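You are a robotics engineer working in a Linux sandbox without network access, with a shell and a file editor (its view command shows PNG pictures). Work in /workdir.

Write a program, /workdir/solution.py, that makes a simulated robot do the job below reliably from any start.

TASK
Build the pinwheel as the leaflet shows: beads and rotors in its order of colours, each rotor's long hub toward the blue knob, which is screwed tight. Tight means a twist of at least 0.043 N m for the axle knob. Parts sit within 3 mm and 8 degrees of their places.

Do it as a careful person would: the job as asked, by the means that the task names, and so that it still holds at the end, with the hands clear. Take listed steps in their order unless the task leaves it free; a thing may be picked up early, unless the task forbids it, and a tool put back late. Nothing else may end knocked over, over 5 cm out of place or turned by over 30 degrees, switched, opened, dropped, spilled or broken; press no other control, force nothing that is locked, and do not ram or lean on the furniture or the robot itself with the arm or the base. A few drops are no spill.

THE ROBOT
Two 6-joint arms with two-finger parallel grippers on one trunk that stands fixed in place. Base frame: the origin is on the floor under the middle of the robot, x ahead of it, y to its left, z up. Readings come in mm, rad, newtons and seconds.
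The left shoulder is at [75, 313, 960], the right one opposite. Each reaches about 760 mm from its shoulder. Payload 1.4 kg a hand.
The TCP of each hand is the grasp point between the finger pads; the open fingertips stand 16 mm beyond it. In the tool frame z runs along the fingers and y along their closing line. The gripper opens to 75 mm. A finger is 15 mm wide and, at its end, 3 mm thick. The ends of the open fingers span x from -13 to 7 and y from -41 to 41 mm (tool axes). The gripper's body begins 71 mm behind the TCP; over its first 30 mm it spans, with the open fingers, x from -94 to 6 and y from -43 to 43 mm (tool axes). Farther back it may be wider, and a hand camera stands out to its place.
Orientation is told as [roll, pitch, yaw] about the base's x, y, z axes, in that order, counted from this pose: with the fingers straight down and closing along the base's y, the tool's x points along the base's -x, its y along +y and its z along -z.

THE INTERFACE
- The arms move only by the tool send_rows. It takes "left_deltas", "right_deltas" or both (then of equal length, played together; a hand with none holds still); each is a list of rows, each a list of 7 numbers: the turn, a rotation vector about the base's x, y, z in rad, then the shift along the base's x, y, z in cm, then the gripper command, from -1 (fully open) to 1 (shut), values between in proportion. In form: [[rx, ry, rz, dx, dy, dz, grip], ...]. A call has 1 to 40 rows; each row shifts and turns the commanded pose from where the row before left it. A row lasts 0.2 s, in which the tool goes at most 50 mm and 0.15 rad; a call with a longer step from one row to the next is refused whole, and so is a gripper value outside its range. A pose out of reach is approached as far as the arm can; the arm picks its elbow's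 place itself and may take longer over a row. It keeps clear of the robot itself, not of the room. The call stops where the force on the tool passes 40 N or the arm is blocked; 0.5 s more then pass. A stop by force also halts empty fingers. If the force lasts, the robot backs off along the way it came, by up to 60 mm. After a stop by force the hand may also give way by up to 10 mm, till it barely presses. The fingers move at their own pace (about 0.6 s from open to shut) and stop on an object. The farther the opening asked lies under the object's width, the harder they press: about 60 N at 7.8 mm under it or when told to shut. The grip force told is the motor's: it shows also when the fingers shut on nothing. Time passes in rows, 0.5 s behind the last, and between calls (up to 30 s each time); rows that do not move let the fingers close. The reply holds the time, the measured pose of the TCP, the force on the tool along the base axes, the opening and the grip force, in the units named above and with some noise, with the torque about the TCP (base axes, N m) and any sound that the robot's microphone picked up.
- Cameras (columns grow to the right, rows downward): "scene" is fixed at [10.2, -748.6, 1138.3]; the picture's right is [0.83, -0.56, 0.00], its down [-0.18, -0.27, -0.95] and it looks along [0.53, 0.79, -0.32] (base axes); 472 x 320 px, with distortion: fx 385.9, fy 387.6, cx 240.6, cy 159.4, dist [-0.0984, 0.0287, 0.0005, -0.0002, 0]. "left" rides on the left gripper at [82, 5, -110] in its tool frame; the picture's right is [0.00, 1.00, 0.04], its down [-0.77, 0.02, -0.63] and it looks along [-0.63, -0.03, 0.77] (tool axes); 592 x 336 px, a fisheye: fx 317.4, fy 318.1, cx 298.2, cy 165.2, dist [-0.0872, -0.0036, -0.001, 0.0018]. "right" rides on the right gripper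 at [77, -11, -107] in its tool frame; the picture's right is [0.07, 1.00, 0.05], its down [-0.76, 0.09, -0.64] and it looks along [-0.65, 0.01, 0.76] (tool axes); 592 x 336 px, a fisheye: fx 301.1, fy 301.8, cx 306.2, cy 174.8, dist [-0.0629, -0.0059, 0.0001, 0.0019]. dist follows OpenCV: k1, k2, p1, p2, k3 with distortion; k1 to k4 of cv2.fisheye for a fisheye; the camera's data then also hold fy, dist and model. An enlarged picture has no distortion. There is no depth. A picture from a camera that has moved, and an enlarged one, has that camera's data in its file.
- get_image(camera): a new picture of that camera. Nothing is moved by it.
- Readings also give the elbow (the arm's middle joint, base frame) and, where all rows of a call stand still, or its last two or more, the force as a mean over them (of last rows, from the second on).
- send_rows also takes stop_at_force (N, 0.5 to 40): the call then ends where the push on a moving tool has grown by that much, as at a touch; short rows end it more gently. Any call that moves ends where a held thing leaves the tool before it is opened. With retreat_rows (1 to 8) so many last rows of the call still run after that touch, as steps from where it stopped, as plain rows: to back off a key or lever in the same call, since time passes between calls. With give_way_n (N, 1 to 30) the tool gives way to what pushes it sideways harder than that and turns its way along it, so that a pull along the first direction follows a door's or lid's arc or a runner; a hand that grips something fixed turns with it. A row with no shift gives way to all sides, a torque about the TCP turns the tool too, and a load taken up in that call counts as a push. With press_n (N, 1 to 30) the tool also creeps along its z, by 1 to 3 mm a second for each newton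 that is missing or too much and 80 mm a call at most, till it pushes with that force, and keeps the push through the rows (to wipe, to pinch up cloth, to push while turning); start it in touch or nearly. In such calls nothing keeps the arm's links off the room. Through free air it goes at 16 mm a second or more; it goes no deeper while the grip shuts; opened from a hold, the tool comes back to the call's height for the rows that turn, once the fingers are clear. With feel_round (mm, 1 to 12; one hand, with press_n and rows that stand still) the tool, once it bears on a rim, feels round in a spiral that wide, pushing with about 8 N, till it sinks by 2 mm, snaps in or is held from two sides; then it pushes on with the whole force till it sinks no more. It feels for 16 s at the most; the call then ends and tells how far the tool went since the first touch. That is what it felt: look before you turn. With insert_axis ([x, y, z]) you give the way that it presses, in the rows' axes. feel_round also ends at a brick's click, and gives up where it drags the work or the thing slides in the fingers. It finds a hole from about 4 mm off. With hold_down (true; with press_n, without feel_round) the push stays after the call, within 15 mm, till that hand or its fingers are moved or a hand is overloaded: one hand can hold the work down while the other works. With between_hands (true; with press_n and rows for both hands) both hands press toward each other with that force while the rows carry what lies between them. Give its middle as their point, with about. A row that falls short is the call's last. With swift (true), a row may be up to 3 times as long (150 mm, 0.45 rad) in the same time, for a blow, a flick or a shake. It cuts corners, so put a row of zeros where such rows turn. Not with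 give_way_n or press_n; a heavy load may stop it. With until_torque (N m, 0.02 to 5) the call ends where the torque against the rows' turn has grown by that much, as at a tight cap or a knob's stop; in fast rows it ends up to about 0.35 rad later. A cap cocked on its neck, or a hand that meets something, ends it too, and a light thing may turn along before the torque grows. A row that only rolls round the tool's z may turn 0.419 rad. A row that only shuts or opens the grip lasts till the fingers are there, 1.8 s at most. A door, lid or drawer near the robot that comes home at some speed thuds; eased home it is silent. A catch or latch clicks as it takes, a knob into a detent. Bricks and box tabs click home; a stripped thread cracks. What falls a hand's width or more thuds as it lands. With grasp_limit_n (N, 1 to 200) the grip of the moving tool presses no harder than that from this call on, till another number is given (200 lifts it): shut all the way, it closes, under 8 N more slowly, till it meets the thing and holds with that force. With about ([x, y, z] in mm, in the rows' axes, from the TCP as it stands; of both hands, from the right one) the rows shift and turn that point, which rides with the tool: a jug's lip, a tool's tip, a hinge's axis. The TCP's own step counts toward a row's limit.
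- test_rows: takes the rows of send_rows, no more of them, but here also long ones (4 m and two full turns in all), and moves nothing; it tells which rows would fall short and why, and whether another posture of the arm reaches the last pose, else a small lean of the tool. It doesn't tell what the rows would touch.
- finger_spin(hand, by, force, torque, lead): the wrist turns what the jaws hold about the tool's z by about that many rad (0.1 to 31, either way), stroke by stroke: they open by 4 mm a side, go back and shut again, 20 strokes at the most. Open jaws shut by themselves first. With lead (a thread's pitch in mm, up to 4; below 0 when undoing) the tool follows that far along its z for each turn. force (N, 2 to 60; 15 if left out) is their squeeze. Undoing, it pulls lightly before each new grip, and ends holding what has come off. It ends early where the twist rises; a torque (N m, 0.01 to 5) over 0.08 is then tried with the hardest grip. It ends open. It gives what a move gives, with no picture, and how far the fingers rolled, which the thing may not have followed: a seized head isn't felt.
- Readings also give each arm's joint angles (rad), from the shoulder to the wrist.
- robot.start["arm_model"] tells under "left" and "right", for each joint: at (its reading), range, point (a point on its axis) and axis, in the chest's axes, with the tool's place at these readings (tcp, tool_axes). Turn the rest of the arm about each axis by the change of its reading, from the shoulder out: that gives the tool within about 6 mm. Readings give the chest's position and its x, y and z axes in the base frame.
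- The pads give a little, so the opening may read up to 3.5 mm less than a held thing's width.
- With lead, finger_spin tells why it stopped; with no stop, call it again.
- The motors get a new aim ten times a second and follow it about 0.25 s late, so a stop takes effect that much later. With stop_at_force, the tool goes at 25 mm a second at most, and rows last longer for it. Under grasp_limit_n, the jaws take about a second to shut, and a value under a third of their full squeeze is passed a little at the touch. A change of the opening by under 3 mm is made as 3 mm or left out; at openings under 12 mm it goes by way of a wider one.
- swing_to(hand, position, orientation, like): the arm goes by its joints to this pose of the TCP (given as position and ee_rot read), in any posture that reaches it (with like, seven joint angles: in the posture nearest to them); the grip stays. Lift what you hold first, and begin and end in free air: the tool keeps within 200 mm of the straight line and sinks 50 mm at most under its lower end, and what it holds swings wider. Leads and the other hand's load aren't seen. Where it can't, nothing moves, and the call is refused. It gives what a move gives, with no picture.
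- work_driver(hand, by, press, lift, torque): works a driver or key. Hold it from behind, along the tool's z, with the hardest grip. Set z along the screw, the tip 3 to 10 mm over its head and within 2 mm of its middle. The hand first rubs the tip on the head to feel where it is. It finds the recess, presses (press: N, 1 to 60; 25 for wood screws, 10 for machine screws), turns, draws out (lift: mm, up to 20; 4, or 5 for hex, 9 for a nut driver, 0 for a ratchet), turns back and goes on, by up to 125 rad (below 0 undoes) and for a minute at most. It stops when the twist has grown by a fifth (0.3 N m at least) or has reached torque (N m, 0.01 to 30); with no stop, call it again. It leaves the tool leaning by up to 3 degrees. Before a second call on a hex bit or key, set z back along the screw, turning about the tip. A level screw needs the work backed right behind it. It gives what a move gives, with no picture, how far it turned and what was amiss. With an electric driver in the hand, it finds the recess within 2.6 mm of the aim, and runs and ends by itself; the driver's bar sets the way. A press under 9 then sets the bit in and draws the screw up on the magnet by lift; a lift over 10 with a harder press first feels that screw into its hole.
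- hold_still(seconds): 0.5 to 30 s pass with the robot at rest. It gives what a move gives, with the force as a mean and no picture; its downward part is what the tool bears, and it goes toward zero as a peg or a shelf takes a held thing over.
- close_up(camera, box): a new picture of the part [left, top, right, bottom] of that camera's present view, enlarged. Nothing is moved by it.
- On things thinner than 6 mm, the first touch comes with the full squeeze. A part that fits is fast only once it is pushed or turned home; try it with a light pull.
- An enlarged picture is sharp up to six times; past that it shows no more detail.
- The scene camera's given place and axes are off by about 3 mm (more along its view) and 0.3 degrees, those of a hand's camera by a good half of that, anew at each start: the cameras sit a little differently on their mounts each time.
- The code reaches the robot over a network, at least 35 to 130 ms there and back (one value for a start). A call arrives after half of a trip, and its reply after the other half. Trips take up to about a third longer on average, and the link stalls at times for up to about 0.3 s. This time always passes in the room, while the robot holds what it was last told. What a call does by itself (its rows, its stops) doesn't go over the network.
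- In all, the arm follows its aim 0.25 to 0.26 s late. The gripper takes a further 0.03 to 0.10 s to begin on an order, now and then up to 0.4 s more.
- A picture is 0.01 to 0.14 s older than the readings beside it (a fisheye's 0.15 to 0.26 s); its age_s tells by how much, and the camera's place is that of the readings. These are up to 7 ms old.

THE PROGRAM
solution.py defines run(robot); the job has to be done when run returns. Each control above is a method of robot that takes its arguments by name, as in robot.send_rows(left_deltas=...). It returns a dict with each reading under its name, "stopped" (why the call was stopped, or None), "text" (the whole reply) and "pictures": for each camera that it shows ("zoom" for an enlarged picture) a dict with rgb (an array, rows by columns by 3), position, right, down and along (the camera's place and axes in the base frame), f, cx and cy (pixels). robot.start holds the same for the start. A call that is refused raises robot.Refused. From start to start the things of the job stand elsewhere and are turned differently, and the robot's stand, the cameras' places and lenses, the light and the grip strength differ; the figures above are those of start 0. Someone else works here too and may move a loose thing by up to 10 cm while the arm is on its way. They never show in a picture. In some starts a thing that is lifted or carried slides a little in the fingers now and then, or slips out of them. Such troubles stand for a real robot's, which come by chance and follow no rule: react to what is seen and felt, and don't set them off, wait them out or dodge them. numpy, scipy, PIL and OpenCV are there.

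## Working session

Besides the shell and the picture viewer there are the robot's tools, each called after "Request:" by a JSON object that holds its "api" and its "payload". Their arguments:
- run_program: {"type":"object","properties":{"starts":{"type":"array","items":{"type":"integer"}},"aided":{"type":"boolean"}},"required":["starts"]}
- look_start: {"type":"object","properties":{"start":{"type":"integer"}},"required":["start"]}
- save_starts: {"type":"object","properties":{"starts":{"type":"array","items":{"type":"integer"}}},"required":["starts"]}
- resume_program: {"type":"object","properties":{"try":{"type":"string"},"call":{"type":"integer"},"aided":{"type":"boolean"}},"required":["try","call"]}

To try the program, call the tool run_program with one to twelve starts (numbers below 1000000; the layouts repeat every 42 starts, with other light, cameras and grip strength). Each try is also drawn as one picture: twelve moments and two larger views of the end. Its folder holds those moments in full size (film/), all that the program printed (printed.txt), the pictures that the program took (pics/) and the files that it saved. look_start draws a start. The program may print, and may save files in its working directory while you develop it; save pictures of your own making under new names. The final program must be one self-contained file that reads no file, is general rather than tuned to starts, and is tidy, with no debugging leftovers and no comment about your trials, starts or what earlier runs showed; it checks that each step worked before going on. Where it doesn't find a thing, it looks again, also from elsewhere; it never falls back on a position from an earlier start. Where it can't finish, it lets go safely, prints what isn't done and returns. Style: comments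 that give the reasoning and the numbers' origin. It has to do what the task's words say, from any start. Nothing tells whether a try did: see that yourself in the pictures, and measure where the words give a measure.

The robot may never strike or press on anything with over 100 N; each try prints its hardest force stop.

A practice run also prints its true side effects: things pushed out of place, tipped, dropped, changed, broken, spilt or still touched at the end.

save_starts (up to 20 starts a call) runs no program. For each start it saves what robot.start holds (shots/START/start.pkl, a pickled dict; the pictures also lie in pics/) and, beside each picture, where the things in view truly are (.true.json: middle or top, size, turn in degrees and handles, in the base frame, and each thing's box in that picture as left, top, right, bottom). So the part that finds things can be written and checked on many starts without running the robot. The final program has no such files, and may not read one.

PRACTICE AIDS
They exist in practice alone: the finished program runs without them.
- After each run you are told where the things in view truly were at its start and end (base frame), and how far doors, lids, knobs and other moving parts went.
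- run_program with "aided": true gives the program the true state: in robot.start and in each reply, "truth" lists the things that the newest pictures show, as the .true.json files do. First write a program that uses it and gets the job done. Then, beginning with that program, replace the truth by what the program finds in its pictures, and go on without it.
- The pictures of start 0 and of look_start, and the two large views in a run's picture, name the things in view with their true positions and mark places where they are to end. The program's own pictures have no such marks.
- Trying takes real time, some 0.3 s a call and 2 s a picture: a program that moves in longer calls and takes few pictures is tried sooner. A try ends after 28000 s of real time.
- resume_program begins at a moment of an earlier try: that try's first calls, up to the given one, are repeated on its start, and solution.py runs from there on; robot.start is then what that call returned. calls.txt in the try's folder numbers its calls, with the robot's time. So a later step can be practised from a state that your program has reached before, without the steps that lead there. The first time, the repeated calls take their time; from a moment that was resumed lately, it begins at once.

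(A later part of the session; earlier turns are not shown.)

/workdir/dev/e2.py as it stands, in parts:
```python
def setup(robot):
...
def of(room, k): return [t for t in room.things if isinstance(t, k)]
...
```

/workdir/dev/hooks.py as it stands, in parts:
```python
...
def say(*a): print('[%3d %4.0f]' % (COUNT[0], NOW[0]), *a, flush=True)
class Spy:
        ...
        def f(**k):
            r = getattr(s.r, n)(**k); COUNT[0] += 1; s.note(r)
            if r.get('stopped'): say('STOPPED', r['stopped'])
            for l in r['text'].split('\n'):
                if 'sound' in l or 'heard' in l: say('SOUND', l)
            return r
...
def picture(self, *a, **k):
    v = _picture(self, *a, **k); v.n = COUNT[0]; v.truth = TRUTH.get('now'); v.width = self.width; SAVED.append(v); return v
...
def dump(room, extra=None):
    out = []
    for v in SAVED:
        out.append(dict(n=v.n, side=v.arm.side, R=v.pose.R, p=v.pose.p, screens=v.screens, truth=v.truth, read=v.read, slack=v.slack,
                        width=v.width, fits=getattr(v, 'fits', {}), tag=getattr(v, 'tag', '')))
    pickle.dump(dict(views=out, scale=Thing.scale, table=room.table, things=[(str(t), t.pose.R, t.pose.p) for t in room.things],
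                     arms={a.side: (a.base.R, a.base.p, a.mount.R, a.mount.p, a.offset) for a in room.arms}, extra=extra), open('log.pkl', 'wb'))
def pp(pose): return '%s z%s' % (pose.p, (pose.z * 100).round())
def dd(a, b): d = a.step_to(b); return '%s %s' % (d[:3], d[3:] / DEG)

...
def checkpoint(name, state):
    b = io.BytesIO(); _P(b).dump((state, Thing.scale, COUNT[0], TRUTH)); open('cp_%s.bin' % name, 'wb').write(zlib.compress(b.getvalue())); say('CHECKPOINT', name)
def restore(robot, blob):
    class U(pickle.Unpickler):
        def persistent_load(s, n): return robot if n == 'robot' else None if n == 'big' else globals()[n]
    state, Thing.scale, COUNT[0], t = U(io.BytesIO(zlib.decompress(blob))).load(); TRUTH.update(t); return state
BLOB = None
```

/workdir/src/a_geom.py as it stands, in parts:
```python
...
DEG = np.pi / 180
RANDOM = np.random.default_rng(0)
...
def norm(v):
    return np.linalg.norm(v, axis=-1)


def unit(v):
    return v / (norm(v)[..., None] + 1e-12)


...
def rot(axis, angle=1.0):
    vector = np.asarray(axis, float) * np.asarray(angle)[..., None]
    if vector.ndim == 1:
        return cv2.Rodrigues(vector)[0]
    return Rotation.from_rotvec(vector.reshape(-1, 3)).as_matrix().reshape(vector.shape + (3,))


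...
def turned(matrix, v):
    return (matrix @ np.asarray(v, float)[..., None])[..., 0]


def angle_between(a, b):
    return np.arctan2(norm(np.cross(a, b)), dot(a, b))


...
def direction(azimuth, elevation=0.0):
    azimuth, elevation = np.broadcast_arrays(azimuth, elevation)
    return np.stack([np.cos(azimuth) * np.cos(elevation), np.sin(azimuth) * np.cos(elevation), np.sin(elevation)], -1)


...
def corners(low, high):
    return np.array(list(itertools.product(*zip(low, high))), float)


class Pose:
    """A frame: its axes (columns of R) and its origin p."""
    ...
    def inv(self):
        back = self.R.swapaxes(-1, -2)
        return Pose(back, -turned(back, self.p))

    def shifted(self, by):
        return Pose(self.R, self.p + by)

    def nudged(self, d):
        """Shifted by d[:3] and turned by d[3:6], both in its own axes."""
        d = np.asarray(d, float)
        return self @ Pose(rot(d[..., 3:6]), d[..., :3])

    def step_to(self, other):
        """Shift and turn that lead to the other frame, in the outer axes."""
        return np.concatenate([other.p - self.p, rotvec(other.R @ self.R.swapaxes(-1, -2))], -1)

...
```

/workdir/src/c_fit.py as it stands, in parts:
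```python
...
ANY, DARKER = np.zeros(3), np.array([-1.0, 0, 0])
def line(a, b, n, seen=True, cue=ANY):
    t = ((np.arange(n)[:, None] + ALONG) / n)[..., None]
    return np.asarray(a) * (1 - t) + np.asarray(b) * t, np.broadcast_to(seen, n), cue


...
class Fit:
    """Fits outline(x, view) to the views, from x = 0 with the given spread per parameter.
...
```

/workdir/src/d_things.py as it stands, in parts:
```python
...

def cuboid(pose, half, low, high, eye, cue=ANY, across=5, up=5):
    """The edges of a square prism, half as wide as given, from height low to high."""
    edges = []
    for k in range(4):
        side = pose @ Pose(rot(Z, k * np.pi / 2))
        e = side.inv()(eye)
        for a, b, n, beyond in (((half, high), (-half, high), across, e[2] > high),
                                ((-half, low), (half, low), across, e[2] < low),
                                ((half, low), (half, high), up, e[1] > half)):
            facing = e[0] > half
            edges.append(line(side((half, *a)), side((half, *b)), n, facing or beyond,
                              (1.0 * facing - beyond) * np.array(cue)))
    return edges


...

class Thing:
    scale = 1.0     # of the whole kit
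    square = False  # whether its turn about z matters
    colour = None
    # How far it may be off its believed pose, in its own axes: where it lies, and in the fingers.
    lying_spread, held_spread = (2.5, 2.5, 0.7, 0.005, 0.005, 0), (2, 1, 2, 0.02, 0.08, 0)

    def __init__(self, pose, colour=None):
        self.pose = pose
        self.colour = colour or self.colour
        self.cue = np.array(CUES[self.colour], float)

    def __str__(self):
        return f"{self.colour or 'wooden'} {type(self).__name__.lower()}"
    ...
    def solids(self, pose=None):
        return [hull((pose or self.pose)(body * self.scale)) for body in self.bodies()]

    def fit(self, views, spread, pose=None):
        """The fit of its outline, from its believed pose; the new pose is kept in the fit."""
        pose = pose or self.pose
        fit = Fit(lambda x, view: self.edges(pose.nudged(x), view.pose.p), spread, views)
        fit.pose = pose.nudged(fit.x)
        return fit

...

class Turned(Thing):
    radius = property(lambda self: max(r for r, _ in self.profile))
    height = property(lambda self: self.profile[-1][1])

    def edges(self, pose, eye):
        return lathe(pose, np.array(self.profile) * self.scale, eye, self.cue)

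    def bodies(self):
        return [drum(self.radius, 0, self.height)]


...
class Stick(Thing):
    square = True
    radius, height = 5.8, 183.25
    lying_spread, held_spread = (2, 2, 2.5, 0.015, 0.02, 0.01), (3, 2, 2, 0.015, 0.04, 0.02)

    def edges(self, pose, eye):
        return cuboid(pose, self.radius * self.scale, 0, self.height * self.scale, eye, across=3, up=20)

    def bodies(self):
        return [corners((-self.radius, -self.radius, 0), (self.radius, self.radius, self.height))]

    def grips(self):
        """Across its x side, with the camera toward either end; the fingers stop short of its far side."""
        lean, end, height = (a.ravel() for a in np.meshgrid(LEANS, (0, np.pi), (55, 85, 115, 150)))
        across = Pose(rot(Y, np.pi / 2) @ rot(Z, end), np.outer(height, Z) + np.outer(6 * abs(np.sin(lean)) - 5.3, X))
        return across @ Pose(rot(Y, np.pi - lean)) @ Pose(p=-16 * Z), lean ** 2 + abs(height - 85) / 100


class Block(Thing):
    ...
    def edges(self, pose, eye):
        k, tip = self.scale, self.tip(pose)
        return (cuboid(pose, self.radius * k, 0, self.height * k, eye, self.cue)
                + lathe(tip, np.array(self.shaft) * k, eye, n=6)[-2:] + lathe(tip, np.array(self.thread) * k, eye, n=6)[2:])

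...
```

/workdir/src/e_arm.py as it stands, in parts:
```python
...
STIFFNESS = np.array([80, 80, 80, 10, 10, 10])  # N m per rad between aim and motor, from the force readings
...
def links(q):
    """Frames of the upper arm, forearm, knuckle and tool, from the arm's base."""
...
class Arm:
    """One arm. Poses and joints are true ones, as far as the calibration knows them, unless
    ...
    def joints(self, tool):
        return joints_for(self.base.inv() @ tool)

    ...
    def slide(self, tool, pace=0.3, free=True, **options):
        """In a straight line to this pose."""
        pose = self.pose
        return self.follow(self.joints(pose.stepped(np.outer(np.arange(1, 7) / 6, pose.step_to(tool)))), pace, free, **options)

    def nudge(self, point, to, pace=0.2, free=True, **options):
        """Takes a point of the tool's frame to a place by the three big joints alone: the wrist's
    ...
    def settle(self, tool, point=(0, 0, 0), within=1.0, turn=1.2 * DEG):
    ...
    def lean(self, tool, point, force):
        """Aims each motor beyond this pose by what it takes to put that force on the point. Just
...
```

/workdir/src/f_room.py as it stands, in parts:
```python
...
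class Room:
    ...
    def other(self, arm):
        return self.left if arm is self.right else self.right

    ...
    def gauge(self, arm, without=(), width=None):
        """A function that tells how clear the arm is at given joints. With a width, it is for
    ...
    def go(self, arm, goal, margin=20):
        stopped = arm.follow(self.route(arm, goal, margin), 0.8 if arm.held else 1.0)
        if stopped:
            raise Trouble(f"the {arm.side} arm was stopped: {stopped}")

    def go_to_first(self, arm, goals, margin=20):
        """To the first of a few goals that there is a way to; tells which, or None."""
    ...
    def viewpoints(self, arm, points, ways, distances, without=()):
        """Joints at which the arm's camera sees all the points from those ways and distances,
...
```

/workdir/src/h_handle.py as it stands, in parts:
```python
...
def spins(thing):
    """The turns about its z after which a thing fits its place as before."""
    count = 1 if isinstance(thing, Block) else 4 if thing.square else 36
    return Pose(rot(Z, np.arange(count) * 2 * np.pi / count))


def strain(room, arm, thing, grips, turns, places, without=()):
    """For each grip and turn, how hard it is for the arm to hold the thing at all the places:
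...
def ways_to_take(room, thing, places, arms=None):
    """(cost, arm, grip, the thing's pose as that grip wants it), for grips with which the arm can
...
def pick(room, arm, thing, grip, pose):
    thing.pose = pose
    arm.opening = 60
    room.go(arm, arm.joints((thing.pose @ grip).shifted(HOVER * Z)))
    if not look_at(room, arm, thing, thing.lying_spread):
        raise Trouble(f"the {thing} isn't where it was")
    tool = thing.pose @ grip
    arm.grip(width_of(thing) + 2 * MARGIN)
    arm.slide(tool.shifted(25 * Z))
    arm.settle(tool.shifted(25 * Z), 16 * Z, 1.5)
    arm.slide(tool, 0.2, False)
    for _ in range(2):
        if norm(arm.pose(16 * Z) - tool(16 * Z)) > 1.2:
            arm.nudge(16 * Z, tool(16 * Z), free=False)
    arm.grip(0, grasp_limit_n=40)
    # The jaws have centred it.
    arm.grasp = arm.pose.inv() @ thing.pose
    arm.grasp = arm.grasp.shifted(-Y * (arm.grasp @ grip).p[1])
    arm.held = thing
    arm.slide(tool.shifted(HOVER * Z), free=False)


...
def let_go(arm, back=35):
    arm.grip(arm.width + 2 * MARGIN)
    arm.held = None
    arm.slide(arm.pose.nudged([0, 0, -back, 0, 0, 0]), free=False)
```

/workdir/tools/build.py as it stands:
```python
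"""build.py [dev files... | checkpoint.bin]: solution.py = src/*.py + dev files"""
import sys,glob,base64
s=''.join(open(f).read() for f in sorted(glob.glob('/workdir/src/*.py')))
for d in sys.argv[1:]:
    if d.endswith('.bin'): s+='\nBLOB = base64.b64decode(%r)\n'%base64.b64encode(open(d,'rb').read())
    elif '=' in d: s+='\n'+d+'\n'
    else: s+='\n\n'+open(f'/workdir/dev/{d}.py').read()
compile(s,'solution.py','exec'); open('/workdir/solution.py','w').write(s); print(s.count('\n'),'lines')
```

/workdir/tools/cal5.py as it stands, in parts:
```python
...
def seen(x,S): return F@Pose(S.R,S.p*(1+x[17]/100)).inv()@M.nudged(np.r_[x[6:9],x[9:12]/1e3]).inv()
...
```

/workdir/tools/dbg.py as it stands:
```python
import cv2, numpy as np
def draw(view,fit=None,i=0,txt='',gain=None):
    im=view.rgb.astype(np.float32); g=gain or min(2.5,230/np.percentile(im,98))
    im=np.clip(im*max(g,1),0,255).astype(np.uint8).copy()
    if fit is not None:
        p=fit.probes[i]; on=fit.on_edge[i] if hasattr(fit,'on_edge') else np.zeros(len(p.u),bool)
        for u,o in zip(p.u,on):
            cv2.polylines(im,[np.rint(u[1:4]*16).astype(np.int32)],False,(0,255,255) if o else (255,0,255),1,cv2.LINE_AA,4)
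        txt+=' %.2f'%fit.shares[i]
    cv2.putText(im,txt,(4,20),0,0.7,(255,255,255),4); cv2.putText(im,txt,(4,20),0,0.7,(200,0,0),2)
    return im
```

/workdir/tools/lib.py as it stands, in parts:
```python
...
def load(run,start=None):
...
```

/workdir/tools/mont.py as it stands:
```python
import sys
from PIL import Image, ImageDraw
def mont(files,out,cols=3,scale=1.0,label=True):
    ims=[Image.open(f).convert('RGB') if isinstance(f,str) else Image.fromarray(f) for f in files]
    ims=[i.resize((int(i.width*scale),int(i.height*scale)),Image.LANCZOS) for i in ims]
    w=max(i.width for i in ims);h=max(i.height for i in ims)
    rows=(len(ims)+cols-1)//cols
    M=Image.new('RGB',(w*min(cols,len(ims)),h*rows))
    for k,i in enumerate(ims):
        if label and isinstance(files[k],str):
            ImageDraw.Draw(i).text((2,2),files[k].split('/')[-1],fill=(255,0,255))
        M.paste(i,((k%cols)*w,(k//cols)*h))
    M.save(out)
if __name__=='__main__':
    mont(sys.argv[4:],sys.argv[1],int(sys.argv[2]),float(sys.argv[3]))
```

View /workdir/v/a.png

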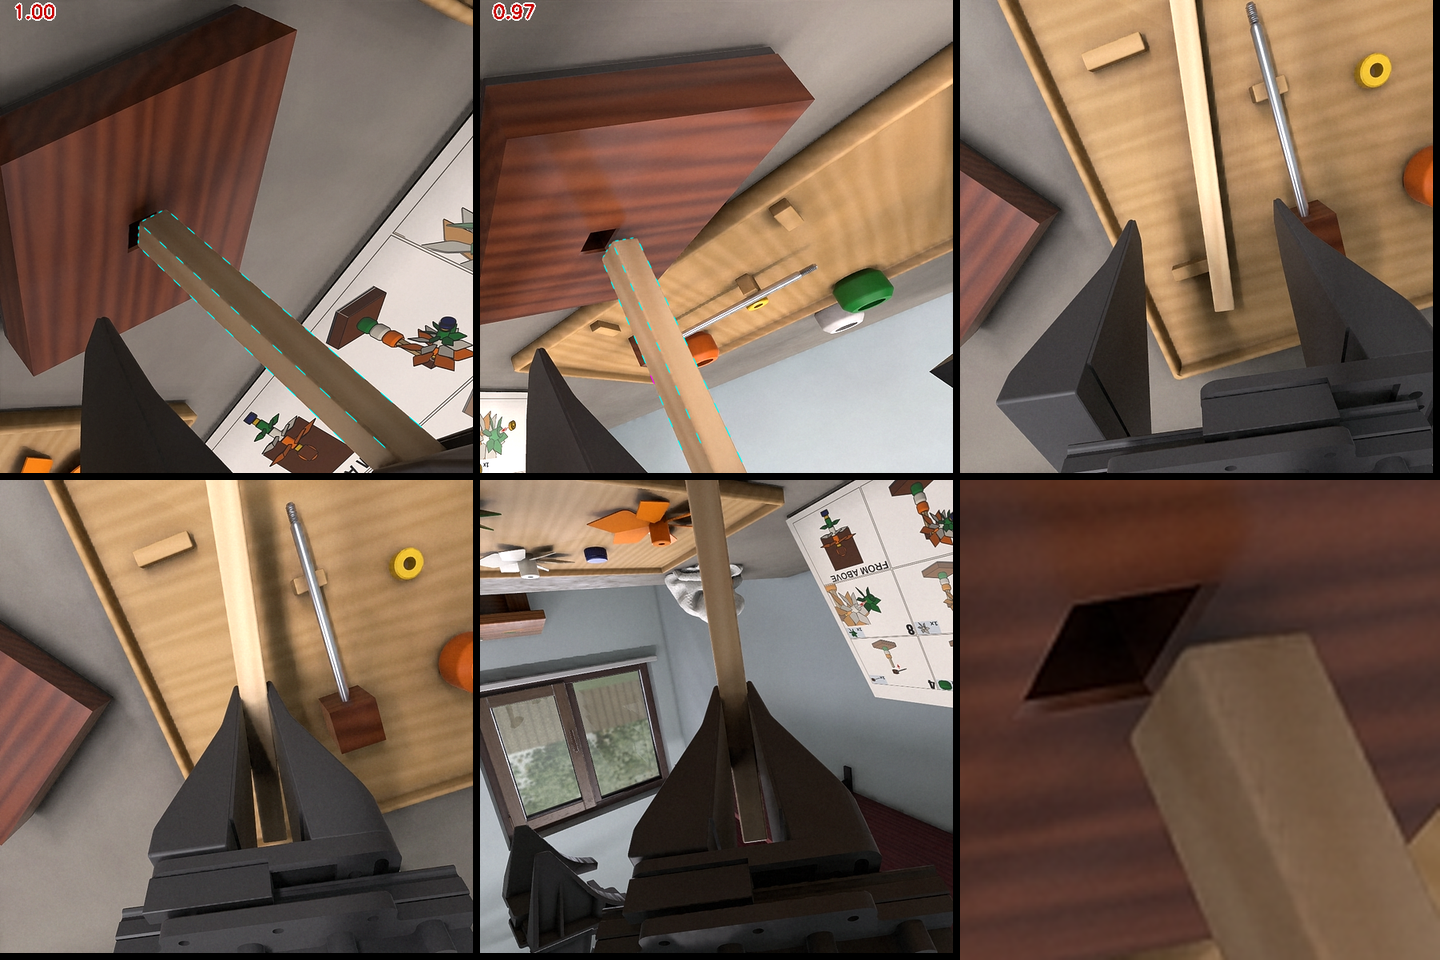

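```bash
cd /workdir && python3 - <<'E'
s=open('src/d_things.py').read()
a=s.index('def cuboid'); b=s.index('class Thing:')
s=s[:a]+'''def cuboid(pose, half, height, rounding, eye, cue=ANY, across=5, up=5):
    """The edges of an upright square prism, half as wide as given."""
    h, low, high = half - rounding, rounding, height - rounding
    edges = []
    for k in range(4):
        side = pose @ Pose(rot(Z, k * np.pi / 2))
        e = side.inv()(eye)
        for a, b, n, next_face in (((h, h, high), (h, -h, high), across, Z), ((h, -h, low), (h, h, low), across, -Z),
                                   ((h, h, low), (h, h, high), up, Y)):
            facing, beyond = (e - a) @ X > 0, (e - a) @ next_face > 0
            way = 1.0 * facing - beyond
            out = rounding * unit(way * np.cross(np.subtract(b, a), e - a) if way else X + next_face)
            edges.append(line(side(a + out), side(b + out), n, facing or beyond, way * np.array(cue)))
    return edges


'''+s[b:]
s=s.replace("cuboid(pose, self.radius * self.scale, 0, self.height * self.scale, eye, across=3, up=20)","cuboid(pose, self.radius * self.scale, self.height * self.scale, 0.7, eye, across=3, up=30)")
s=s.replace("cuboid(pose, self.radius * k, 0, self.height * k, eye, self.cue)","cuboid(pose, self.radius * k, self.height * k, 0.3, eye, self.cue)")
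s=s.replace("radius, height = 5.8, 183.25","radius, height, swell = 5.75, 183.25, 0.02")
s=s.replace('''        fit = Fit(lambda x, view: self.edges(pose.nudged(x), view.pose.p), spread, views)
''','''        fit = Fit(lambda x, view: self.edges(pose.nudged(x) @ Pose(np.diag(1 + x[6] * (X + Y))), view.pose.p),
                  [*spread, self.swell], views)
''')
s=s.replace('''    colour = None
''','''    colour = None
    swell = 0.0     # by what share blur and shine may change its width in a picture
''',1)
s=s.replace('''class Turned(Thing):
''','''class Turned(Thing):
    swell = 0.012
''')
open('src/d_things.py','w').write(s)
E
cat > /tmp/t2.py <<'E'
exec(open('/workdir/tools/lib.py').read())
os.chdir('/tmp')
exec(open('/workdir/dev/hooks.py').read())
room,V,L=load('013_start1'); W={v.n:v for v in V}
P=Pose(*W[82].fits['wooden stick'][:2]).shifted(5*Z)
np.set_printoptions(precision=3)
s=Stick(P); f=s.fit([W[74],W[76]],[3,3,3,.03,.03,.03]); print(f.x,f.shares); P=f.pose; DRAW[0]=False
r=np.random.default_rng(1)
for i in range(12):
    d=r.normal(size=6)*[3.5,3.5,3.5,.03,.03,.03]; t=time.time(); f=Stick(P.nudged(d)).fit([W[74],W[76]],[3,3,3,.03,.03,.03]); print(d[:3].round(1),dd(P,f.pose),np.round(f.shares,2),round(time.time()-t,2))
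E
python3 /tmp/t2.py
```

```text
[ 4.139  0.631  2.275 -0.045 -0.049  0.053 -0.004] [np.float64(1.0), np.float64(1.0)]
[1.2 2.9 1.2] [-0.003  0.007 -0.004] [0.005 0.    0.067] [1. 1.] 0.16
[-1.9  2.   1.3] [-0.005  0.007 -0.001] [0.005 0.003 0.068] [1. 1.] 0.15
[-2.6 -0.6 -1.7] [-0.003  0.005 -0.005] [0.004 0.002 0.049] [1. 1.] 0.16
[-2.7 -0.9  0. ] [-0.003  0.007 -0.004] [0.005 0.    0.083] [1. 1.] 0.15
[-9.5 -6.6 -0.6] [-0.001  0.006 -0.005] [ 0.005 -0.001  0.058] [1. 1.] 0.15
[ 7.4 -3.9 -1.3] [-0.005  0.007 -0.001] [0.005 0.003 0.073] [1. 1.] 0.15
[-1.8 -5.8  0.6] [-0.002  0.005 -0.001] [0.004 0.002 0.037] [1. 1.] 0.15
[-0.3 -3.3 -0.3] [-0.003  0.006 -0.002] [0.004 0.002 0.045] [1. 1.] 0.14
[2.1 3.1 1.1] [-0.003  0.004  0.001] [0.003 0.002 0.037] [1. 1.] 0.14
[ 3.1 -3.8  3.2] [-0.004  0.006  0.001] [0.005 0.003 0.051] [1. 1.] 0.15
[ 0.2  1.  -3.4] [-0.001  0.005 -0.006] [0.004 0.    0.038] [1. 1.] 0.15
[ 0.8  2.7 -5.8] [-0.003  0.005 -0.007] [0.003 0.001 0.048] [1. 1.] 0.15
```

```bash
cd /workdir && cat > dev/e3.py <<'E'
def register(view, target, held):
    base = view.screens
    view.screens = base + held.solids()
    f = target.fit([view], [2.5, 2.5, 2.5, .006, .006, .006]); view.pose = target.pose @ f.pose.inv() @ view.pose
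    view.screens = base + target.solids()
    return f
def watch(room, arm, target, mouth, lo, hi, frame):
    eye, thing = room.other(arm), arm.held
    n = 6000
    ways = turned(mouth.R, direction(RANDOM.uniform(-np.pi, np.pi, n), np.arcsin(RANDOM.uniform(lo, hi, n))))
    far = 140 + 330 * RANDOM.uniform(size=n) ** 2
    q, i = room.viewpoints(eye, mouth(corners((-6, -6, 0.5), (6, 6, 12))), ways, far, [thing, target])
    ok = room.gauge(eye)(q) > 25; q, ways, far = q[ok], ways[i][ok], far[i][ok]
    views = []; cost = far / 200; seen = []
    for _ in range(4):
        partners = np.array(seen) if seen else ways
        apart = norm(np.cross(ways[:, None], partners)).max(1)
        order = np.argsort(cost + 1 / (apart + 0.01) + 0.3 * norm(q - eye.q))
        k = order[room.go_to_first(eye, q[order])]
        cost = cost + 2 * (angle_between(ways, ways[k]) < 0.25)
        v = room.picture(eye, frame, [thing, target]); f = register(v, target, thing)
        say('  view', len(q), (ways[k] * 100).round(), round(far[k]), 'tgt', dd(target.pose, f.pose), round(f.share, 2), f.count)
        if f.share > 0.65:
            views.append(v); seen.append(ways[k])
        if len(views) > 1:
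            g = thing.fit(views, np.array([3, 3, 3, .03, .03, .03 * thing.square]))
            say('  held', dd(thing.pose, g.pose), np.round(g.shares, 2) * 100, g.count)
            if min(g.shares) > 0.6:
                arm.grasp = arm.pose.inv() @ g.pose; thing.pose = g.pose; return True
def glance(room, arm, thing, target, frame):
    v = room.picture(room.other(arm), frame, [thing, target]); register(v, target, thing)
    g = thing.fit([v], np.array([2, 2, 3, .03, .03, .03 * thing.square])); say('  glance', dd(thing.pose, g.pose), round(g.share, 2)); return g
def run(robot):
    room = None
    try:
        robot, room, foot = setup(robot); stick = of(room, Stick)[0]
        mouth = foot.pose; places = [mouth.shifted(25 * Z), mouth.shifted(-22 * Z)]
        ways = ways_to_take(room, stick, places)
        _, arm, grip, pose = ways[0]; other = room.other(arm); say(arm.side, grip.p, grip.z)
        pick(room, arm, stick, grip, pose)
        cost = strain(room, arm, stick, arm.grasp.inv()[None], spins(stick), places)[0]; goal = mouth @ spins(stick)[cost.argmin()]
        T = lambda h: goal.shifted(h * goal.z) @ arm.grasp.inv()
        room.go(arm, arm.joints(T(25))); arm.slide(T(7)); arm.settle(T(7), arm.grasp.p); say('over', (arm.q / DEG).round(), dd(goal, stick.pose))
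        frame = mouth(corners((-45, -45, 0), (45, 45, 50)))
        watch(room, arm, foot, mouth, 0.25, 0.8, frame)
        for off in (0, 0, 1.2, 1.2, 2, 2):
            o = off * direction(RANDOM.uniform(0, 7))
            arm.settle(T(3).shifted(o), arm.grasp.p, 0.6); a = dd(goal, stick.pose)
            arm.nudge(arm.grasp.p, goal.p - 6 * Z + o, free=False); say('try', off, a, '->', dd(goal, stick.pose))
            glance(room, arm, stick, foot, frame)
            arm.nudge(arm.grasp.p, goal.p + 5 * Z, free=False)
        for _ in range(4):
            arm.settle(T(3), arm.grasp.p, 0.6)
            arm.nudge(arm.grasp.p, goal.p - 6 * Z, free=False); say('in', dd(goal, stick.pose))
            if stick.pose.p[2] < goal.p[2] - 2.5: break
        checkpoint('in', (room, arm, goal))
        arm.slide(T(-24), 0.1, False); say('deep', dd(goal, stick.pose), arm.force); glance(room, arm, stick, foot, frame)
        for F in (3, 6, 10, 15, 0, -3, 0):
            arm.lean(T(stick.pose.p[2] - goal.p[2]), arm.pose.inv()(goal.p), -F * Z); say('lean', F, dd(goal, stick.pose), 'F', arm.force)
        glance(room, arm, stick, foot, frame)
        let_go(arm); g = glance(room, arm, stick, foot, frame); say('end', dd(goal, g.pose))
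        checkpoint('stick', room)
    except Exception: traceback.print_exc()
    if room: dump(room)
E
python3 tools/build.py hooks aid e2 e3 runs/013_start1/cp_cal.bin
```

```text
1426 lines
```

Request:
{"api": "resume_program", "payload": {"try": "013_start1", "call": 60, "aided": true}}

```text
start 1: the program ran to its end; ended at 242 s after 83 calls; force stops 0; side effects: none; picture: runs/014_start1/film.png
truly, at the start (base frame, mm): pinwheel foot middle [411.0, -30.0, 757.0], turned -44.0 degrees; square stick middle [382.0, 133.0, 757.0], turned 93.0 degrees; axle block middle [382.0, 176.0, 762.0], turned -76.0 degrees; pinwheel rotor middle [527.0, -226.0, 760.0], turned 8.0 degrees; large bead middle [407.0, 261.0, 761.0], turned -143.0 degrees; pinwheel rotor middle [446.0, -392.0, 760.0], turned -55.0 degrees; large bead middle [283.0, 374.0, 756.0], turned 47.0 degrees; pinwheel rotor middle [361.0, -264.0, 760.0], turned -94.0 degrees; large bead middle [277.0, 292.0, 761.0], turned 120.0 degrees; axle spacer middle [209.0, 195.0, 746.0], turned 92.0 degrees; axle spacer middle [350.0, 224.0, 751.0], turned 178.0 degrees; axle knob middle [514.0, -351.0, 754.0], turned -178.0 degrees; stick parts tray middle [369.0, 200.0, 752.0], turned -76.0 degrees; rotor tray middle [486.0, -308.0, 749.0], turned -79.0 degrees; pinwheel leaflet middle [713.0, 53.0, 874.0], turned -73.0 degrees
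truly, at the end (base frame, mm): pinwheel foot middle [411.0, -30.0, 757.0], turned -44.0 degrees; square stick middle [377.0, -33.0, 779.0], turned -126.0 degrees; axle block middle [382.0, 176.0, 762.0], turned -76.0 degrees; pinwheel rotor middle [527.0, -226.0, 760.0], turned 8.0 degrees; large bead middle [407.0, 262.0, 761.0], turned -143.0 degrees; pinwheel rotor middle [446.0, -392.0, 760.0], turned -55.0 degrees; large bead middle [283.0, 374.0, 756.0], turned 47.0 degrees; pinwheel rotor middle [361.0, -264.0, 760.0], turned -94.0 degrees; large bead middle [277.0, 293.0, 761.0], turned 120.0 degrees; axle spacer middle [209.0, 195.0, 746.0], turned 92.0 degrees; axle spacer middle [350.0, 224.0, 751.0], turned 178.0 degrees; axle knob middle [514.0, -351.0, 754.0], turned -178.0 degrees; stick parts tray middle [368.0, 200.0, 752.0], turned -76.0 degrees; rotor tray middle [486.0, -308.0, 749.0], turned -79.0 degrees; pinwheel leaflet middle [713.0, 53.0, 874.0], turned -73.0 degrees
[ 60  143] left [ 11.8   0.  120.5] [-0.9 -0.  -0.3]
[ 70  164] over [-46.  14. 140. -43.   1.  -2.] [ 0.2 -0.4  7.6] [-0.2 -0.1  0.1]
[ 72  169]   view 161 [-35. -90.  28.] 200 tgt [1.1 0.2 0.5] [-0.1 -0.1  0. ] 0.82 51
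[ 74  175]   view 161 [-72. -17.  67.] 238 tgt [0.1 0.2 0.6] [0. 0. 0.] 1.0 54
[ 74  175]   held [-1.1  0.6  0.7] [ 0.3  0.6 -1.4] [88. 95.] 106
[ 79  180] try 0 [-0.1 -0.2  2.9] [ 0.1  0.3 -0. ] -> [ 1.3 -1.  -4.6] [0.4 0.6 0.1]
[ 80  180]   glance [0.3 1.3 1. ] [0.8 0.4 3.4] 0.95
[ 85  184] try 0 [ 0.2 -0.1  3.1] [-0.2  0.  -0.1] -> [ 0.6 -0.4 -5.4] [ 0.4  0.6 -0. ]
[ 86  184]   glance [0.8 0.7 3.6] [ 0.1  0.8 -1.1] 0.98
[ 94  192] try 1.2 [-0.7 -0.   3.8] [-0.2 -0.1 -0.1] -> [ 0.6 -0.5 -4. ] [ 0.2  0.3 -0. ]
[ 95  192]   glance [0.1 0.6 1.5] [ 0.2  1.1 -1.2] 0.91
[ 98  195] try 1.2 [1.  0.7 3. ] [-0.3 -0.4  0.2] -> [ 1.1 -0.2 -6.2] [0.2 0.2 0. ]
[ 99  195]   glance [0.4 0.6 2.8] [ 0.1  1.1 -1.1] 0.91
[104  200] try 2 [1.8 0.5 3.2] [-0.6 -0.6  0.1] -> [ 4.8 -3.2 -2.1] [-0.6 -0.5  0.1]
[105  200]   glance [-1.7  3.6 -0.6] [ 1.5  1.8 -1.2] 0.93
[108  204] try 2 [-2.   0.4  3.1] [-0.2 -0.  -0. ] -> [ 1.9 -4.2 -1.4] [-0.4 -0.2 -0.2]
[109  204]   glance [-3.3  6.9 -1.4] [ 3.   2.8 -1.3] 0.93
[114  209] in [ 2.8 -4.2 -0.9] [-0.5 -0.4 -0.1]
[121  215] in [ 3.5 -3.5 -1.3] [-0.1 -0.   0. ]
[125  219] in [ 3.6 -3.8 -1.4] [-0.5 -0.4 -0.1]
[130  223] in [ 2.9 -3.5 -2.2] [-0.8 -0.7 -0. ]
[130  223] CHECKPOINT in
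[131  225] deep [ 12.9 -14.2  -3.9] [-3.3 -3.2 -0.1] [-1.2  1.6  8.3]
[132  225]   glance [-3.2  0.4 -4.3] [ 1.5 -1.5  0.9] 0.2
[133  228] lean 3 [ 0.3 -3.2 -6.5] [-0.8 -0.5 -0.1] F [ 2.9 -1.1  2.8]
[134  229] lean 6 [ -2.2  -3.3 -10.4] [-1.  -0.4 -0.4] F [ 1.7 -0.3 13.4]
[135  231] lean 10 [ -4.5  -2.8 -20.7] [-1.2 -0.1 -0.6] F [ 2.8 -2.8 18.1]
[136  232] STOPPED stopped in row 5 (left hand): the arm was blocked; the commanded pose is now the measured one
[136  232] lean 15 [  6.5 -11.5  -9.4] [-3.5 -3.2 -0.7] F [-1.4  2.6  7.7]
[137  235] lean 0 [  0.9  -6.7 -10.7] [-0.9 -0.2 -0.6] F [ 0.7 -0.8 -0.9]
[138  236] lean -3 [  5.  -10.4   1. ] [-1.6 -1.1 -0.5] F [ 0.6 -0.5 -2.5]
[139  238] lean 0 [ -9.1   3.3 -13.6] [ 1.4  2.2 -0.5] F [ 2.1 -0.3 -3.1]
[140  238]   glance [ 1.3 -0.3  2.1] [ 3.  1. -0.] 0.23
[143  242]   glance [-0.6 -2.7  0.3] [-1.1 -1.9  0.7] 0.24
[143  242] end [-10.6   1.6 -13.8] [0.6 0.5 0.2]
[143  242] CHECKPOINT stick
```

```bash
cd /workdir && sed -i 's/for off in (0, 0, 1.2, 1.2, 2, 2):/for off in ():/; s/arm.grip(0, grasp_limit_n=40)/arm.grip(0, grasp_limit_n=200)/' dev/e3.py src/h_handle.py && python3 - <<'E'
s=open('/workdir/dev/e3.py').read()
s=s.replace("""        arm.slide(T(-24), 0.1, False); say('deep', dd(goal, stick.pose), arm.force); glance(room, arm, stick, foot, frame)
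        for F in (3, 6, 10, 15, 0, -3, 0):
            arm.lean(T(stick.pose.p[2] - goal.p[2]), arm.pose.inv()(goal.p), -F * Z); say('lean', F, dd(goal, stick.pose), 'F', arm.force)
""","""        for h in (-12, -18, -24):
            arm.slide(T(h), 0.1, False); say('deep', h, dd(goal, stick.pose), arm.force, (arm.aim - arm.read) * 1000)
        for F in (2, 4, 6, 9, 12, 0, -2, -4, 4, 8, 0):
            arm.lean(T(stick.pose.p[2] - goal.p[2]), arm.pose.inv()(goal.p), -F * Z); say('lean', F, dd(goal, stick.pose), 'F', arm.force)
""")
s=s.replace("g = glance(room, arm, stick, foot, frame); say('end', dd(goal, g.pose))","g = glance(room, arm, stick, foot, frame); say('end', dd(goal, g.pose), [t for t in TRUTH['now'] if 'square' in t['name'] or 'foot' in t['name']])")
open('/workdir/dev/e3.py','w').write(s)
E
python3 tools/build.py hooks aid e2 e3 runs/013_start1/cp_cal.bin
```

```text
1427 lines
```

Request:
{"api": "resume_program", "payload": {"try": "013_start1", "call": 60, "aided": true}}

```text
start 1: the program ran to its end; ended at 209 s after 38 calls; force stops 0; side effects: none; picture: runs/015_start1/film.png
truly, at the start (base frame, mm): pinwheel foot middle [411.0, -30.0, 757.0], turned -44.0 degrees; square stick middle [382.0, 133.0, 757.0], turned 93.0 degrees; axle block middle [382.0, 176.0, 762.0], turned -76.0 degrees; pinwheel rotor middle [527.0, -226.0, 760.0], turned 8.0 degrees; large bead middle [407.0, 261.0, 761.0], turned -143.0 degrees; pinwheel rotor middle [446.0, -392.0, 760.0], turned -55.0 degrees; large bead middle [283.0, 374.0, 756.0], turned 47.0 degrees; pinwheel rotor middle [361.0, -264.0, 760.0], turned -94.0 degrees; large bead middle [277.0, 292.0, 761.0], turned 120.0 degrees; axle spacer middle [209.0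, 195.0, 746.0], turned 92.0 degrees; axle spacer middle [350.0, 224.0, 751.0], turned 178.0 degrees; axle knob middle [514.0, -351.0, 754.0], turned -178.0 degrees; stick parts tray middle [369.0, 200.0, 752.0], turned -76.0 degrees; rotor tray middle [486.0, -308.0, 749.0], turned -79.0 degrees; pinwheel leaflet middle [713.0, 53.0, 874.0], turned -73.0 degrees
truly, at the end (base frame, mm): pinwheel foot middle [408.0, -29.0, 757.0], turned -42.0 degrees; square stick middle [408.0, -29.0, 842.0], turned 48.0 degrees; axle block middle [382.0, 176.0, 762.0], turned -76.0 degrees; pinwheel rotor middle [527.0, -226.0, 760.0], turned 8.0 degrees; large bead middle [407.0, 261.0, 761.0], turned -143.0 degrees; pinwheel rotor middle [446.0, -392.0, 760.0], turned -55.0 degrees; large bead middle [283.0, 374.0, 756.0], turned 47.0 degrees; pinwheel rotor middle [361.0, -264.0, 760.0], turned -94.0 degrees; large bead middle [277.0, 292.0, 761.0], turned 120.0 degrees; axle spacer middle [209.0, 195.0, 746.0], turned 92.0 degrees; axle spacer middle [350.0, 224.0, 751.0], turned 178.0 degrees; axle knob middle [514.0, -351.0, 754.0], turned -178.0 degrees; stick parts tray middle [369.0, 200.0, 752.0], turned -76.0 degrees; rotor tray middle [486.0, -308.0, 749.0], turned -79.0 degrees; pinwheel leaflet middle [713.0, 53.0, 874.0], turned -73.0 degrees
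[ 60  143] left [ 11.8   0.  120.5] [-0.9 -0.  -0.3]
[ 73  167] over [-46.  14. 139. -42.   1.  -2.] [-0.3  0.   6.6] [ 0.2  0.2 -0.2]
[ 75  171]   view 159 [-35. -90.  28.] 200 tgt [0.9 0.3 0.3] [-0.1 -0.1  0.1] 0.82 49
[ 77  177]   view 159 [-72. -17.  67.] 238 tgt [0.2 0.6 0.3] [0. 0. 0.] 1.0 54
[ 77  177]   held [-1.4  0.6  0.4] [ 0.1  0.6 -1.4] [98. 95.] 106
[ 80  180] in [ 2.6 -2.7 -3.2] [-0.1  0.2  0.1]
[ 80  180] CHECKPOINT in
[ 81  182] deep -12 [ 5.1 -5.6 -3.5] [-1.1 -1.3 -0.1] [-2.7  3.2  7.8] [-0.5 11.1  3.1  4.8  8.8  7.8]
[ 82  184] deep -18 [ 8.7 -9.2 -4.2] [-2.1 -2.3 -0.1] [-2.3  3.3  8.2] [  3.5  11.3   0.7  31.   -9.5 -14.5]
[ 83  186] deep -24 [ 11.6 -12.3  -6.1] [-2.7 -2.8 -0.3] [-3.4  2.9 10.7] [ -1.2  11.9   4.4  71.   -5.6 -15.5]
[ 84  188] lean 2 [ 4.1 -5.5 -5.9] [-1.1 -1.1 -0.3] F [ 4.1 -4.2 -2. ]
[ 85  190] lean 4 [ -0.2  -2.2 -10.1] [-0.4 -0.3 -0.4] F [ 3.2 -3.8  1.6]
[ 86  191] lean 6 [ -7.1   4.6 -22.4] [ 0.9  1.  -0.4] F [-1.8  2.7 13.4]
[ 87  192] lean 9 [ -9.3   4.3 -38.3] [ 0.6  1.  -0.7] F [-1.4  1.1 19.4]
[ 88  194] STOPPED stopped in row 4 (left hand): the arm was blocked; the commanded pose is now the measured one
[ 88  194] lean 12 [  8.3 -10.3 -26.7] [-3.3 -3.9 -0.7] F [-6.5  7.4 11.7]
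[ 89  196] lean 0 [  3.1  -5.9 -25.5] [-0.7 -0.9 -0.7] F [ 1.8 -0.9 -2.8]
[ 90  198] lean -2 [  1.   -4.1 -22.8] [-0.5 -0.3 -0.5] F [ 1.7 -1.6 -6.4]
[ 91  199] lean -4 [  1.5  -4.3 -16.2] [-0.6 -0.4 -0.3] F [ 0.2 -0.8 -8.7]
[ 92  201] lean 4 [ -3.4  -3.  -24.3] [-0.4  0.8 -0.3] F [-8.2  7.3 19.7]
[ 93  203] lean 8 [ -1.5  -8.  -32.3] [-1.7  0.  -0.6] F [-9.9  9.4 27.4]
[ 94  205] lean 0 [  7.  -13.3 -20.4] [-2.7 -1.6 -0.4] F [-2.4  2.4  5.6]
[ 95  205]   glance [0.7 0.5 2.8] [-1.3  0.2 -0.8] 0.25
[ 98  209]   glance [ 2.  -3.3  0.1] [-1.1 -0.6 -1.8] 0.82
[ 98  209] end [ -5.5  -1.3 -41. ] [-0.3  1.2 -2. ] [{'name': 'pinwheel foot', 'centre': [408.0, -29.0, 757.0], 'size': [108.0, 108.0, 32.0], 'yaw': -42.0, 'tilt': 0, 'foot_top_z': [742.0, 773.0]}, {'name': 'square stick', 'centre': [408.0, -29.0, 842.0], 'size': [12.0, 12.0, 187.0], 'yaw': 48.0, 'tilt': 0, 'foot_top_z': [749.0, 936.0]}]
[ 98  209] CHECKPOINT stick
```

```bash
cd /workdir && head -3 runs/015_start1/calls.txt; tail -3 runs/015_start1/calls.txt; python3 tools/mont.py v/a.png 4 0.6 runs/015_start1/f007[57]_Stick.jpg runs/015_start1/f009*_Stick.jpg runs/014_start1/f00{80,86,95,99}_Stick.jpg
```

```text
1 2.5 s send_rows
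2 3.0 s get_image
3 3.6 s close_up
96 206.8 s send_rows
97 208.7 s send_rows
98 209.2 s close_up
```

View /workdir/v/a.png

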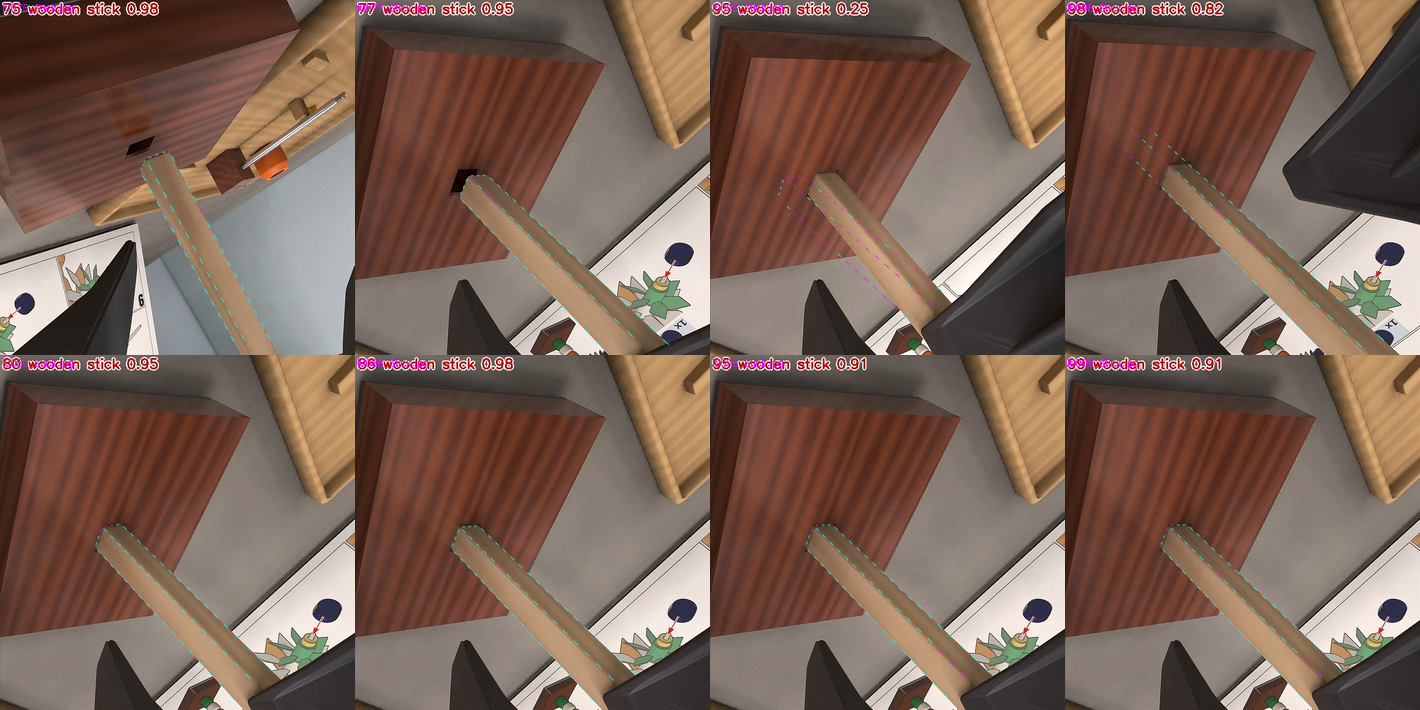

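```bash
cd /workdir && cat >> dev/hooks.py <<'E'
WRENCH = []
_send = Arm.send
def send(self, aims, **o):
    r = _send(self, aims, **o); l = self.robot.last
    WRENCH.append((COUNT[0], self.side, bool(r), self.aim.copy(), self.read.copy(), np.r_[l[self.side + '_wrist_force'], l[self.side + '_moment']])); return r
Arm.send = send
def torques(read, w):
    P = links(read + 1e-4 * np.eye(7, 6, -1))[3]; J = P[0].step_to(P[1:]) / 1e-4 * [1e-3, 1e-3, 1e-3, 1, 1, 1]; return J @ w
E
sed -i 's/extra=extra)/extra=extra, wrench=WRENCH)/' dev/hooks.py
cat > dev/e4.py <<'E'
def run(robot):
    room = None
    try:
        robot = Spy(robot); room, arm, goal = restore(robot, BLOB); stick = arm.held; foot = of(room, Foot)[0]
        T = lambda h: goal.shifted(h * goal.z) @ arm.grasp.inv()
        frame = goal(corners((-45, -45, 0), (45, 45, 90)))
        STIFFNESS[:3] = 130
        def tr():
            room.picture(room.other(arm), frame)
            return [(t['centre'], t['tilt']) for t in TRUTH['now'] if 'square' in t['name'] or 'foot' in t['name']]
        for F in (0, 1, 2, 3, 4, 5, 6, 7, 8, 9, 10, 6, 3, 0):
            arm.lean(T(stick.pose.p[2] - goal.p[2]), arm.pose.inv()(goal.p), -F * Z); say('lean', F, dd(goal, stick.pose), 'F', arm.force, tr())
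            if F in (3, 6):
                for _ in range(2): arm.send([arm.aim] * 8); say('  wait', dd(goal, stick.pose), 'F', arm.force)
    except Exception: traceback.print_exc()
    if room: dump(room)
E
python3 tools/build.py hooks aid e2 e4 runs/015_start1/cp_in.bin
```

```text
1386 lines
```

Request:
{"api": "resume_program", "payload": {"try": "015_start1", "call": 80, "aided": true}}

```text
start 1: the program ran to its end; ended at 220 s after 36 calls; force stops 0; side effects: pinwheel stick is still touched; picture: runs/016_start1/film.png
truly, at the start (base frame, mm): pinwheel foot middle [411.0, -30.0, 757.0], turned -44.0 degrees; square stick middle [382.0, 133.0, 757.0], turned 93.0 degrees; axle block middle [382.0, 176.0, 762.0], turned -76.0 degrees; pinwheel rotor middle [527.0, -226.0, 760.0], turned 8.0 degrees; large bead middle [407.0, 261.0, 761.0], turned -143.0 degrees; pinwheel rotor middle [446.0, -392.0, 760.0], turned -55.0 degrees; large bead middle [283.0, 374.0, 756.0], turned 47.0 degrees; pinwheel rotor middle [361.0, -264.0, 760.0], turned -94.0 degrees; large bead middle [277.0, 292.0, 761.0], turned 120.0 degrees; axle spacer middle [209.0, 195.0, 746.0], turned 92.0 degrees; axle spacer middle [350.0, 224.0, 751.0], turned 178.0 degrees; axle knob middle [514.0, -351.0, 754.0], turned -178.0 degrees; stick parts tray middle [369.0, 200.0, 752.0], turned -76.0 degrees; rotor tray middle [486.0, -308.0, 749.0], turned -79.0 degrees; pinwheel leaflet middle [713.0, 53.0, 874.0], turned -73.0 degrees
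truly, at the end (base frame, mm): pinwheel foot middle [410.0, -30.0, 758.0], turned -43.0 degrees; square stick middle [412.0, -32.0, 843.0], turned 47.0 degrees; axle block middle [382.0, 176.0, 762.0], turned -76.0 degrees; pinwheel rotor middle [527.0, -226.0, 760.0], turned 8.0 degrees; large bead middle [407.0, 261.0, 761.0], turned -143.0 degrees; pinwheel rotor middle [446.0, -392.0, 760.0], turned -55.0 degrees; large bead middle [283.0, 374.0, 756.0], turned 47.0 degrees; pinwheel rotor middle [361.0, -264.0, 760.0], turned -94.0 degrees; large bead middle [277.0, 292.0, 761.0], turned 120.0 degrees; axle spacer middle [209.0, 195.0, 746.0], turned 92.0 degrees; axle spacer middle [350.0, 224.0, 751.0], turned 178.0 degrees; axle knob middle [514.0, -351.0, 754.0], turned -178.0 degrees; stick parts tray middle [369.0, 200.0, 752.0], turned -76.0 degrees; rotor tray middle [486.0, -308.0, 749.0], turned -79.0 degrees; pinwheel leaflet middle [713.0, 53.0, 874.0], turned -73.0 degrees
[ 82  182] lean 0 [ 1.7 -2.5 -2. ] [-0.4 -0.1  0. ] F [ 3.7 -3.2 -2.8] [([411.0, -30.0, 757.0], 0), ([413.0, -32.0, 865.0], 2)]
[ 84  183] lean 1 [ 1.1 -2.8 -2.3] [-0.4 -0.2  0.1] F [ 2.2 -1.6 -2.1] [([411.0, -30.0, 757.0], 0), ([412.0, -32.0, 866.0], 1)]
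[ 86  185] lean 2 [ 0.2 -2.9 -2.8] [-0.4 -0.1  0. ] F [ 3.4 -1.7 -1.4] [([411.0, -30.0, 757.0], 0), ([412.0, -31.0, 866.0], 1)]
[ 88  186] lean 3 [-0.2 -2.2 -4.1] [-0.4 -0.1  0.1] F [ 1.6 -0.7  5.8] [([411.0, -30.0, 757.0], 0), ([412.0, -31.0, 866.0], 1)]
[ 89  189]   wait [-0.3 -2.4 -4.2] [-0.5 -0.1  0. ] F [ 2.  -0.9  5.3]
[ 90  191]   wait [-0.3 -2.4 -4.2] [-0.5 -0.1  0. ] F [ 1.7 -0.8  5.6]
[ 92  192] lean 4 [-0.1 -2.3 -5. ] [-0.6 -0.2 -0. ] F [ 0.9 -1.2  6.6] [([411.0, -30.0, 757.0], 0), ([412.0, -31.0, 865.0], 1)]
[ 94  193] lean 5 [-0.4 -1.8 -6.6] [-0.6 -0.3 -0.1] F [-0.9  1.7 10.8] [([411.0, -30.0, 757.0], 0), ([412.0, -31.0, 864.0], 1)]
[ 96  195] lean 6 [-1.5 -1.1 -9.7] [-0.3 -0.  -0.1] F [ 0.3  1.4 11.8] [([411.0, -30.0, 757.0], 0), ([412.0, -31.0, 863.0], 1)]
[ 97  197]   wait [ -1.8  -1.2 -10.2] [-0.3  0.1 -0.2] F [ 1.3 -1.   9.1]
[ 98  199]   wait [ -1.8  -1.1 -10.3] [-0.3  0.1 -0.2] F [ 1.9 -1.1  7.5]
[100  200] lean 7 [ -7.4   3.8 -20.6] [ 0.7  1.2 -0.4] F [ 1.8 -1.9  8.3] [([411.0, -30.0, 757.0], 0), ([409.0, -29.0, 851.0], 1)]
[102  202] lean 8 [ -7.7   3.8 -30.8] [ 0.8  1.1 -0.6] F [-1.3  1.1 16.6] [([411.0, -30.0, 757.0], 0), ([409.0, -30.0, 842.0], 1)]
[104  204] lean 9 [ -5.3   0.5 -36.1] [-0.   0.4 -0.7] F [-4.4  5.2 21.1] [([411.0, -30.0, 757.0], 0), ([411.0, -31.0, 842.0], 1)]
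[106  206] lean 10 [ -4.9  -2.3 -38.5] [-0.6 -0.2 -0.9] F [-8.2 10.1 25.3] [([411.0, -30.0, 757.0], 0), ([411.0, -31.0, 842.0], 1)]
[108  208] lean 6 [  3.9  -9.  -30.5] [-1.9 -1.8 -0.7] F [-9.3  9.5 20.9] [([411.0, -31.0, 759.0], 2), ([414.0, -34.0, 844.0], 3)]
[109  210]   wait [  4.2  -9.3 -30.2] [-2.  -1.8 -0.7] F [-8.4  8.8 19.7]
[110  212]   wait [  4.3  -9.6 -30.2] [-2.1 -1.9 -0.8] F [-8.8  8.4 19. ]
[112  214] lean 3 [  2.5  -7.1 -26.8] [-1.2 -1.2 -0.8] F [ 0.2 -0.3  1.5] [([411.0, -30.0, 759.0], 1), ([413.0, -33.0, 843.0], 2)]
[113  216]   wait [  2.1  -6.8 -27. ] [-1.  -1.1 -0.8] F [0.6 1.  2.9]
[114  218]   wait [  2.2  -6.5 -27.1] [-1.  -1.1 -0.7] F [0.9 1.4 3.9]
[116  220] lean 0 [  1.8  -4.8 -24. ] [-0.6 -0.9 -0.6] F [ 1.6 -1.1 -6.3] [([410.0, -30.0, 758.0], 1), ([412.0, -32.0, 843.0], 2)]
```

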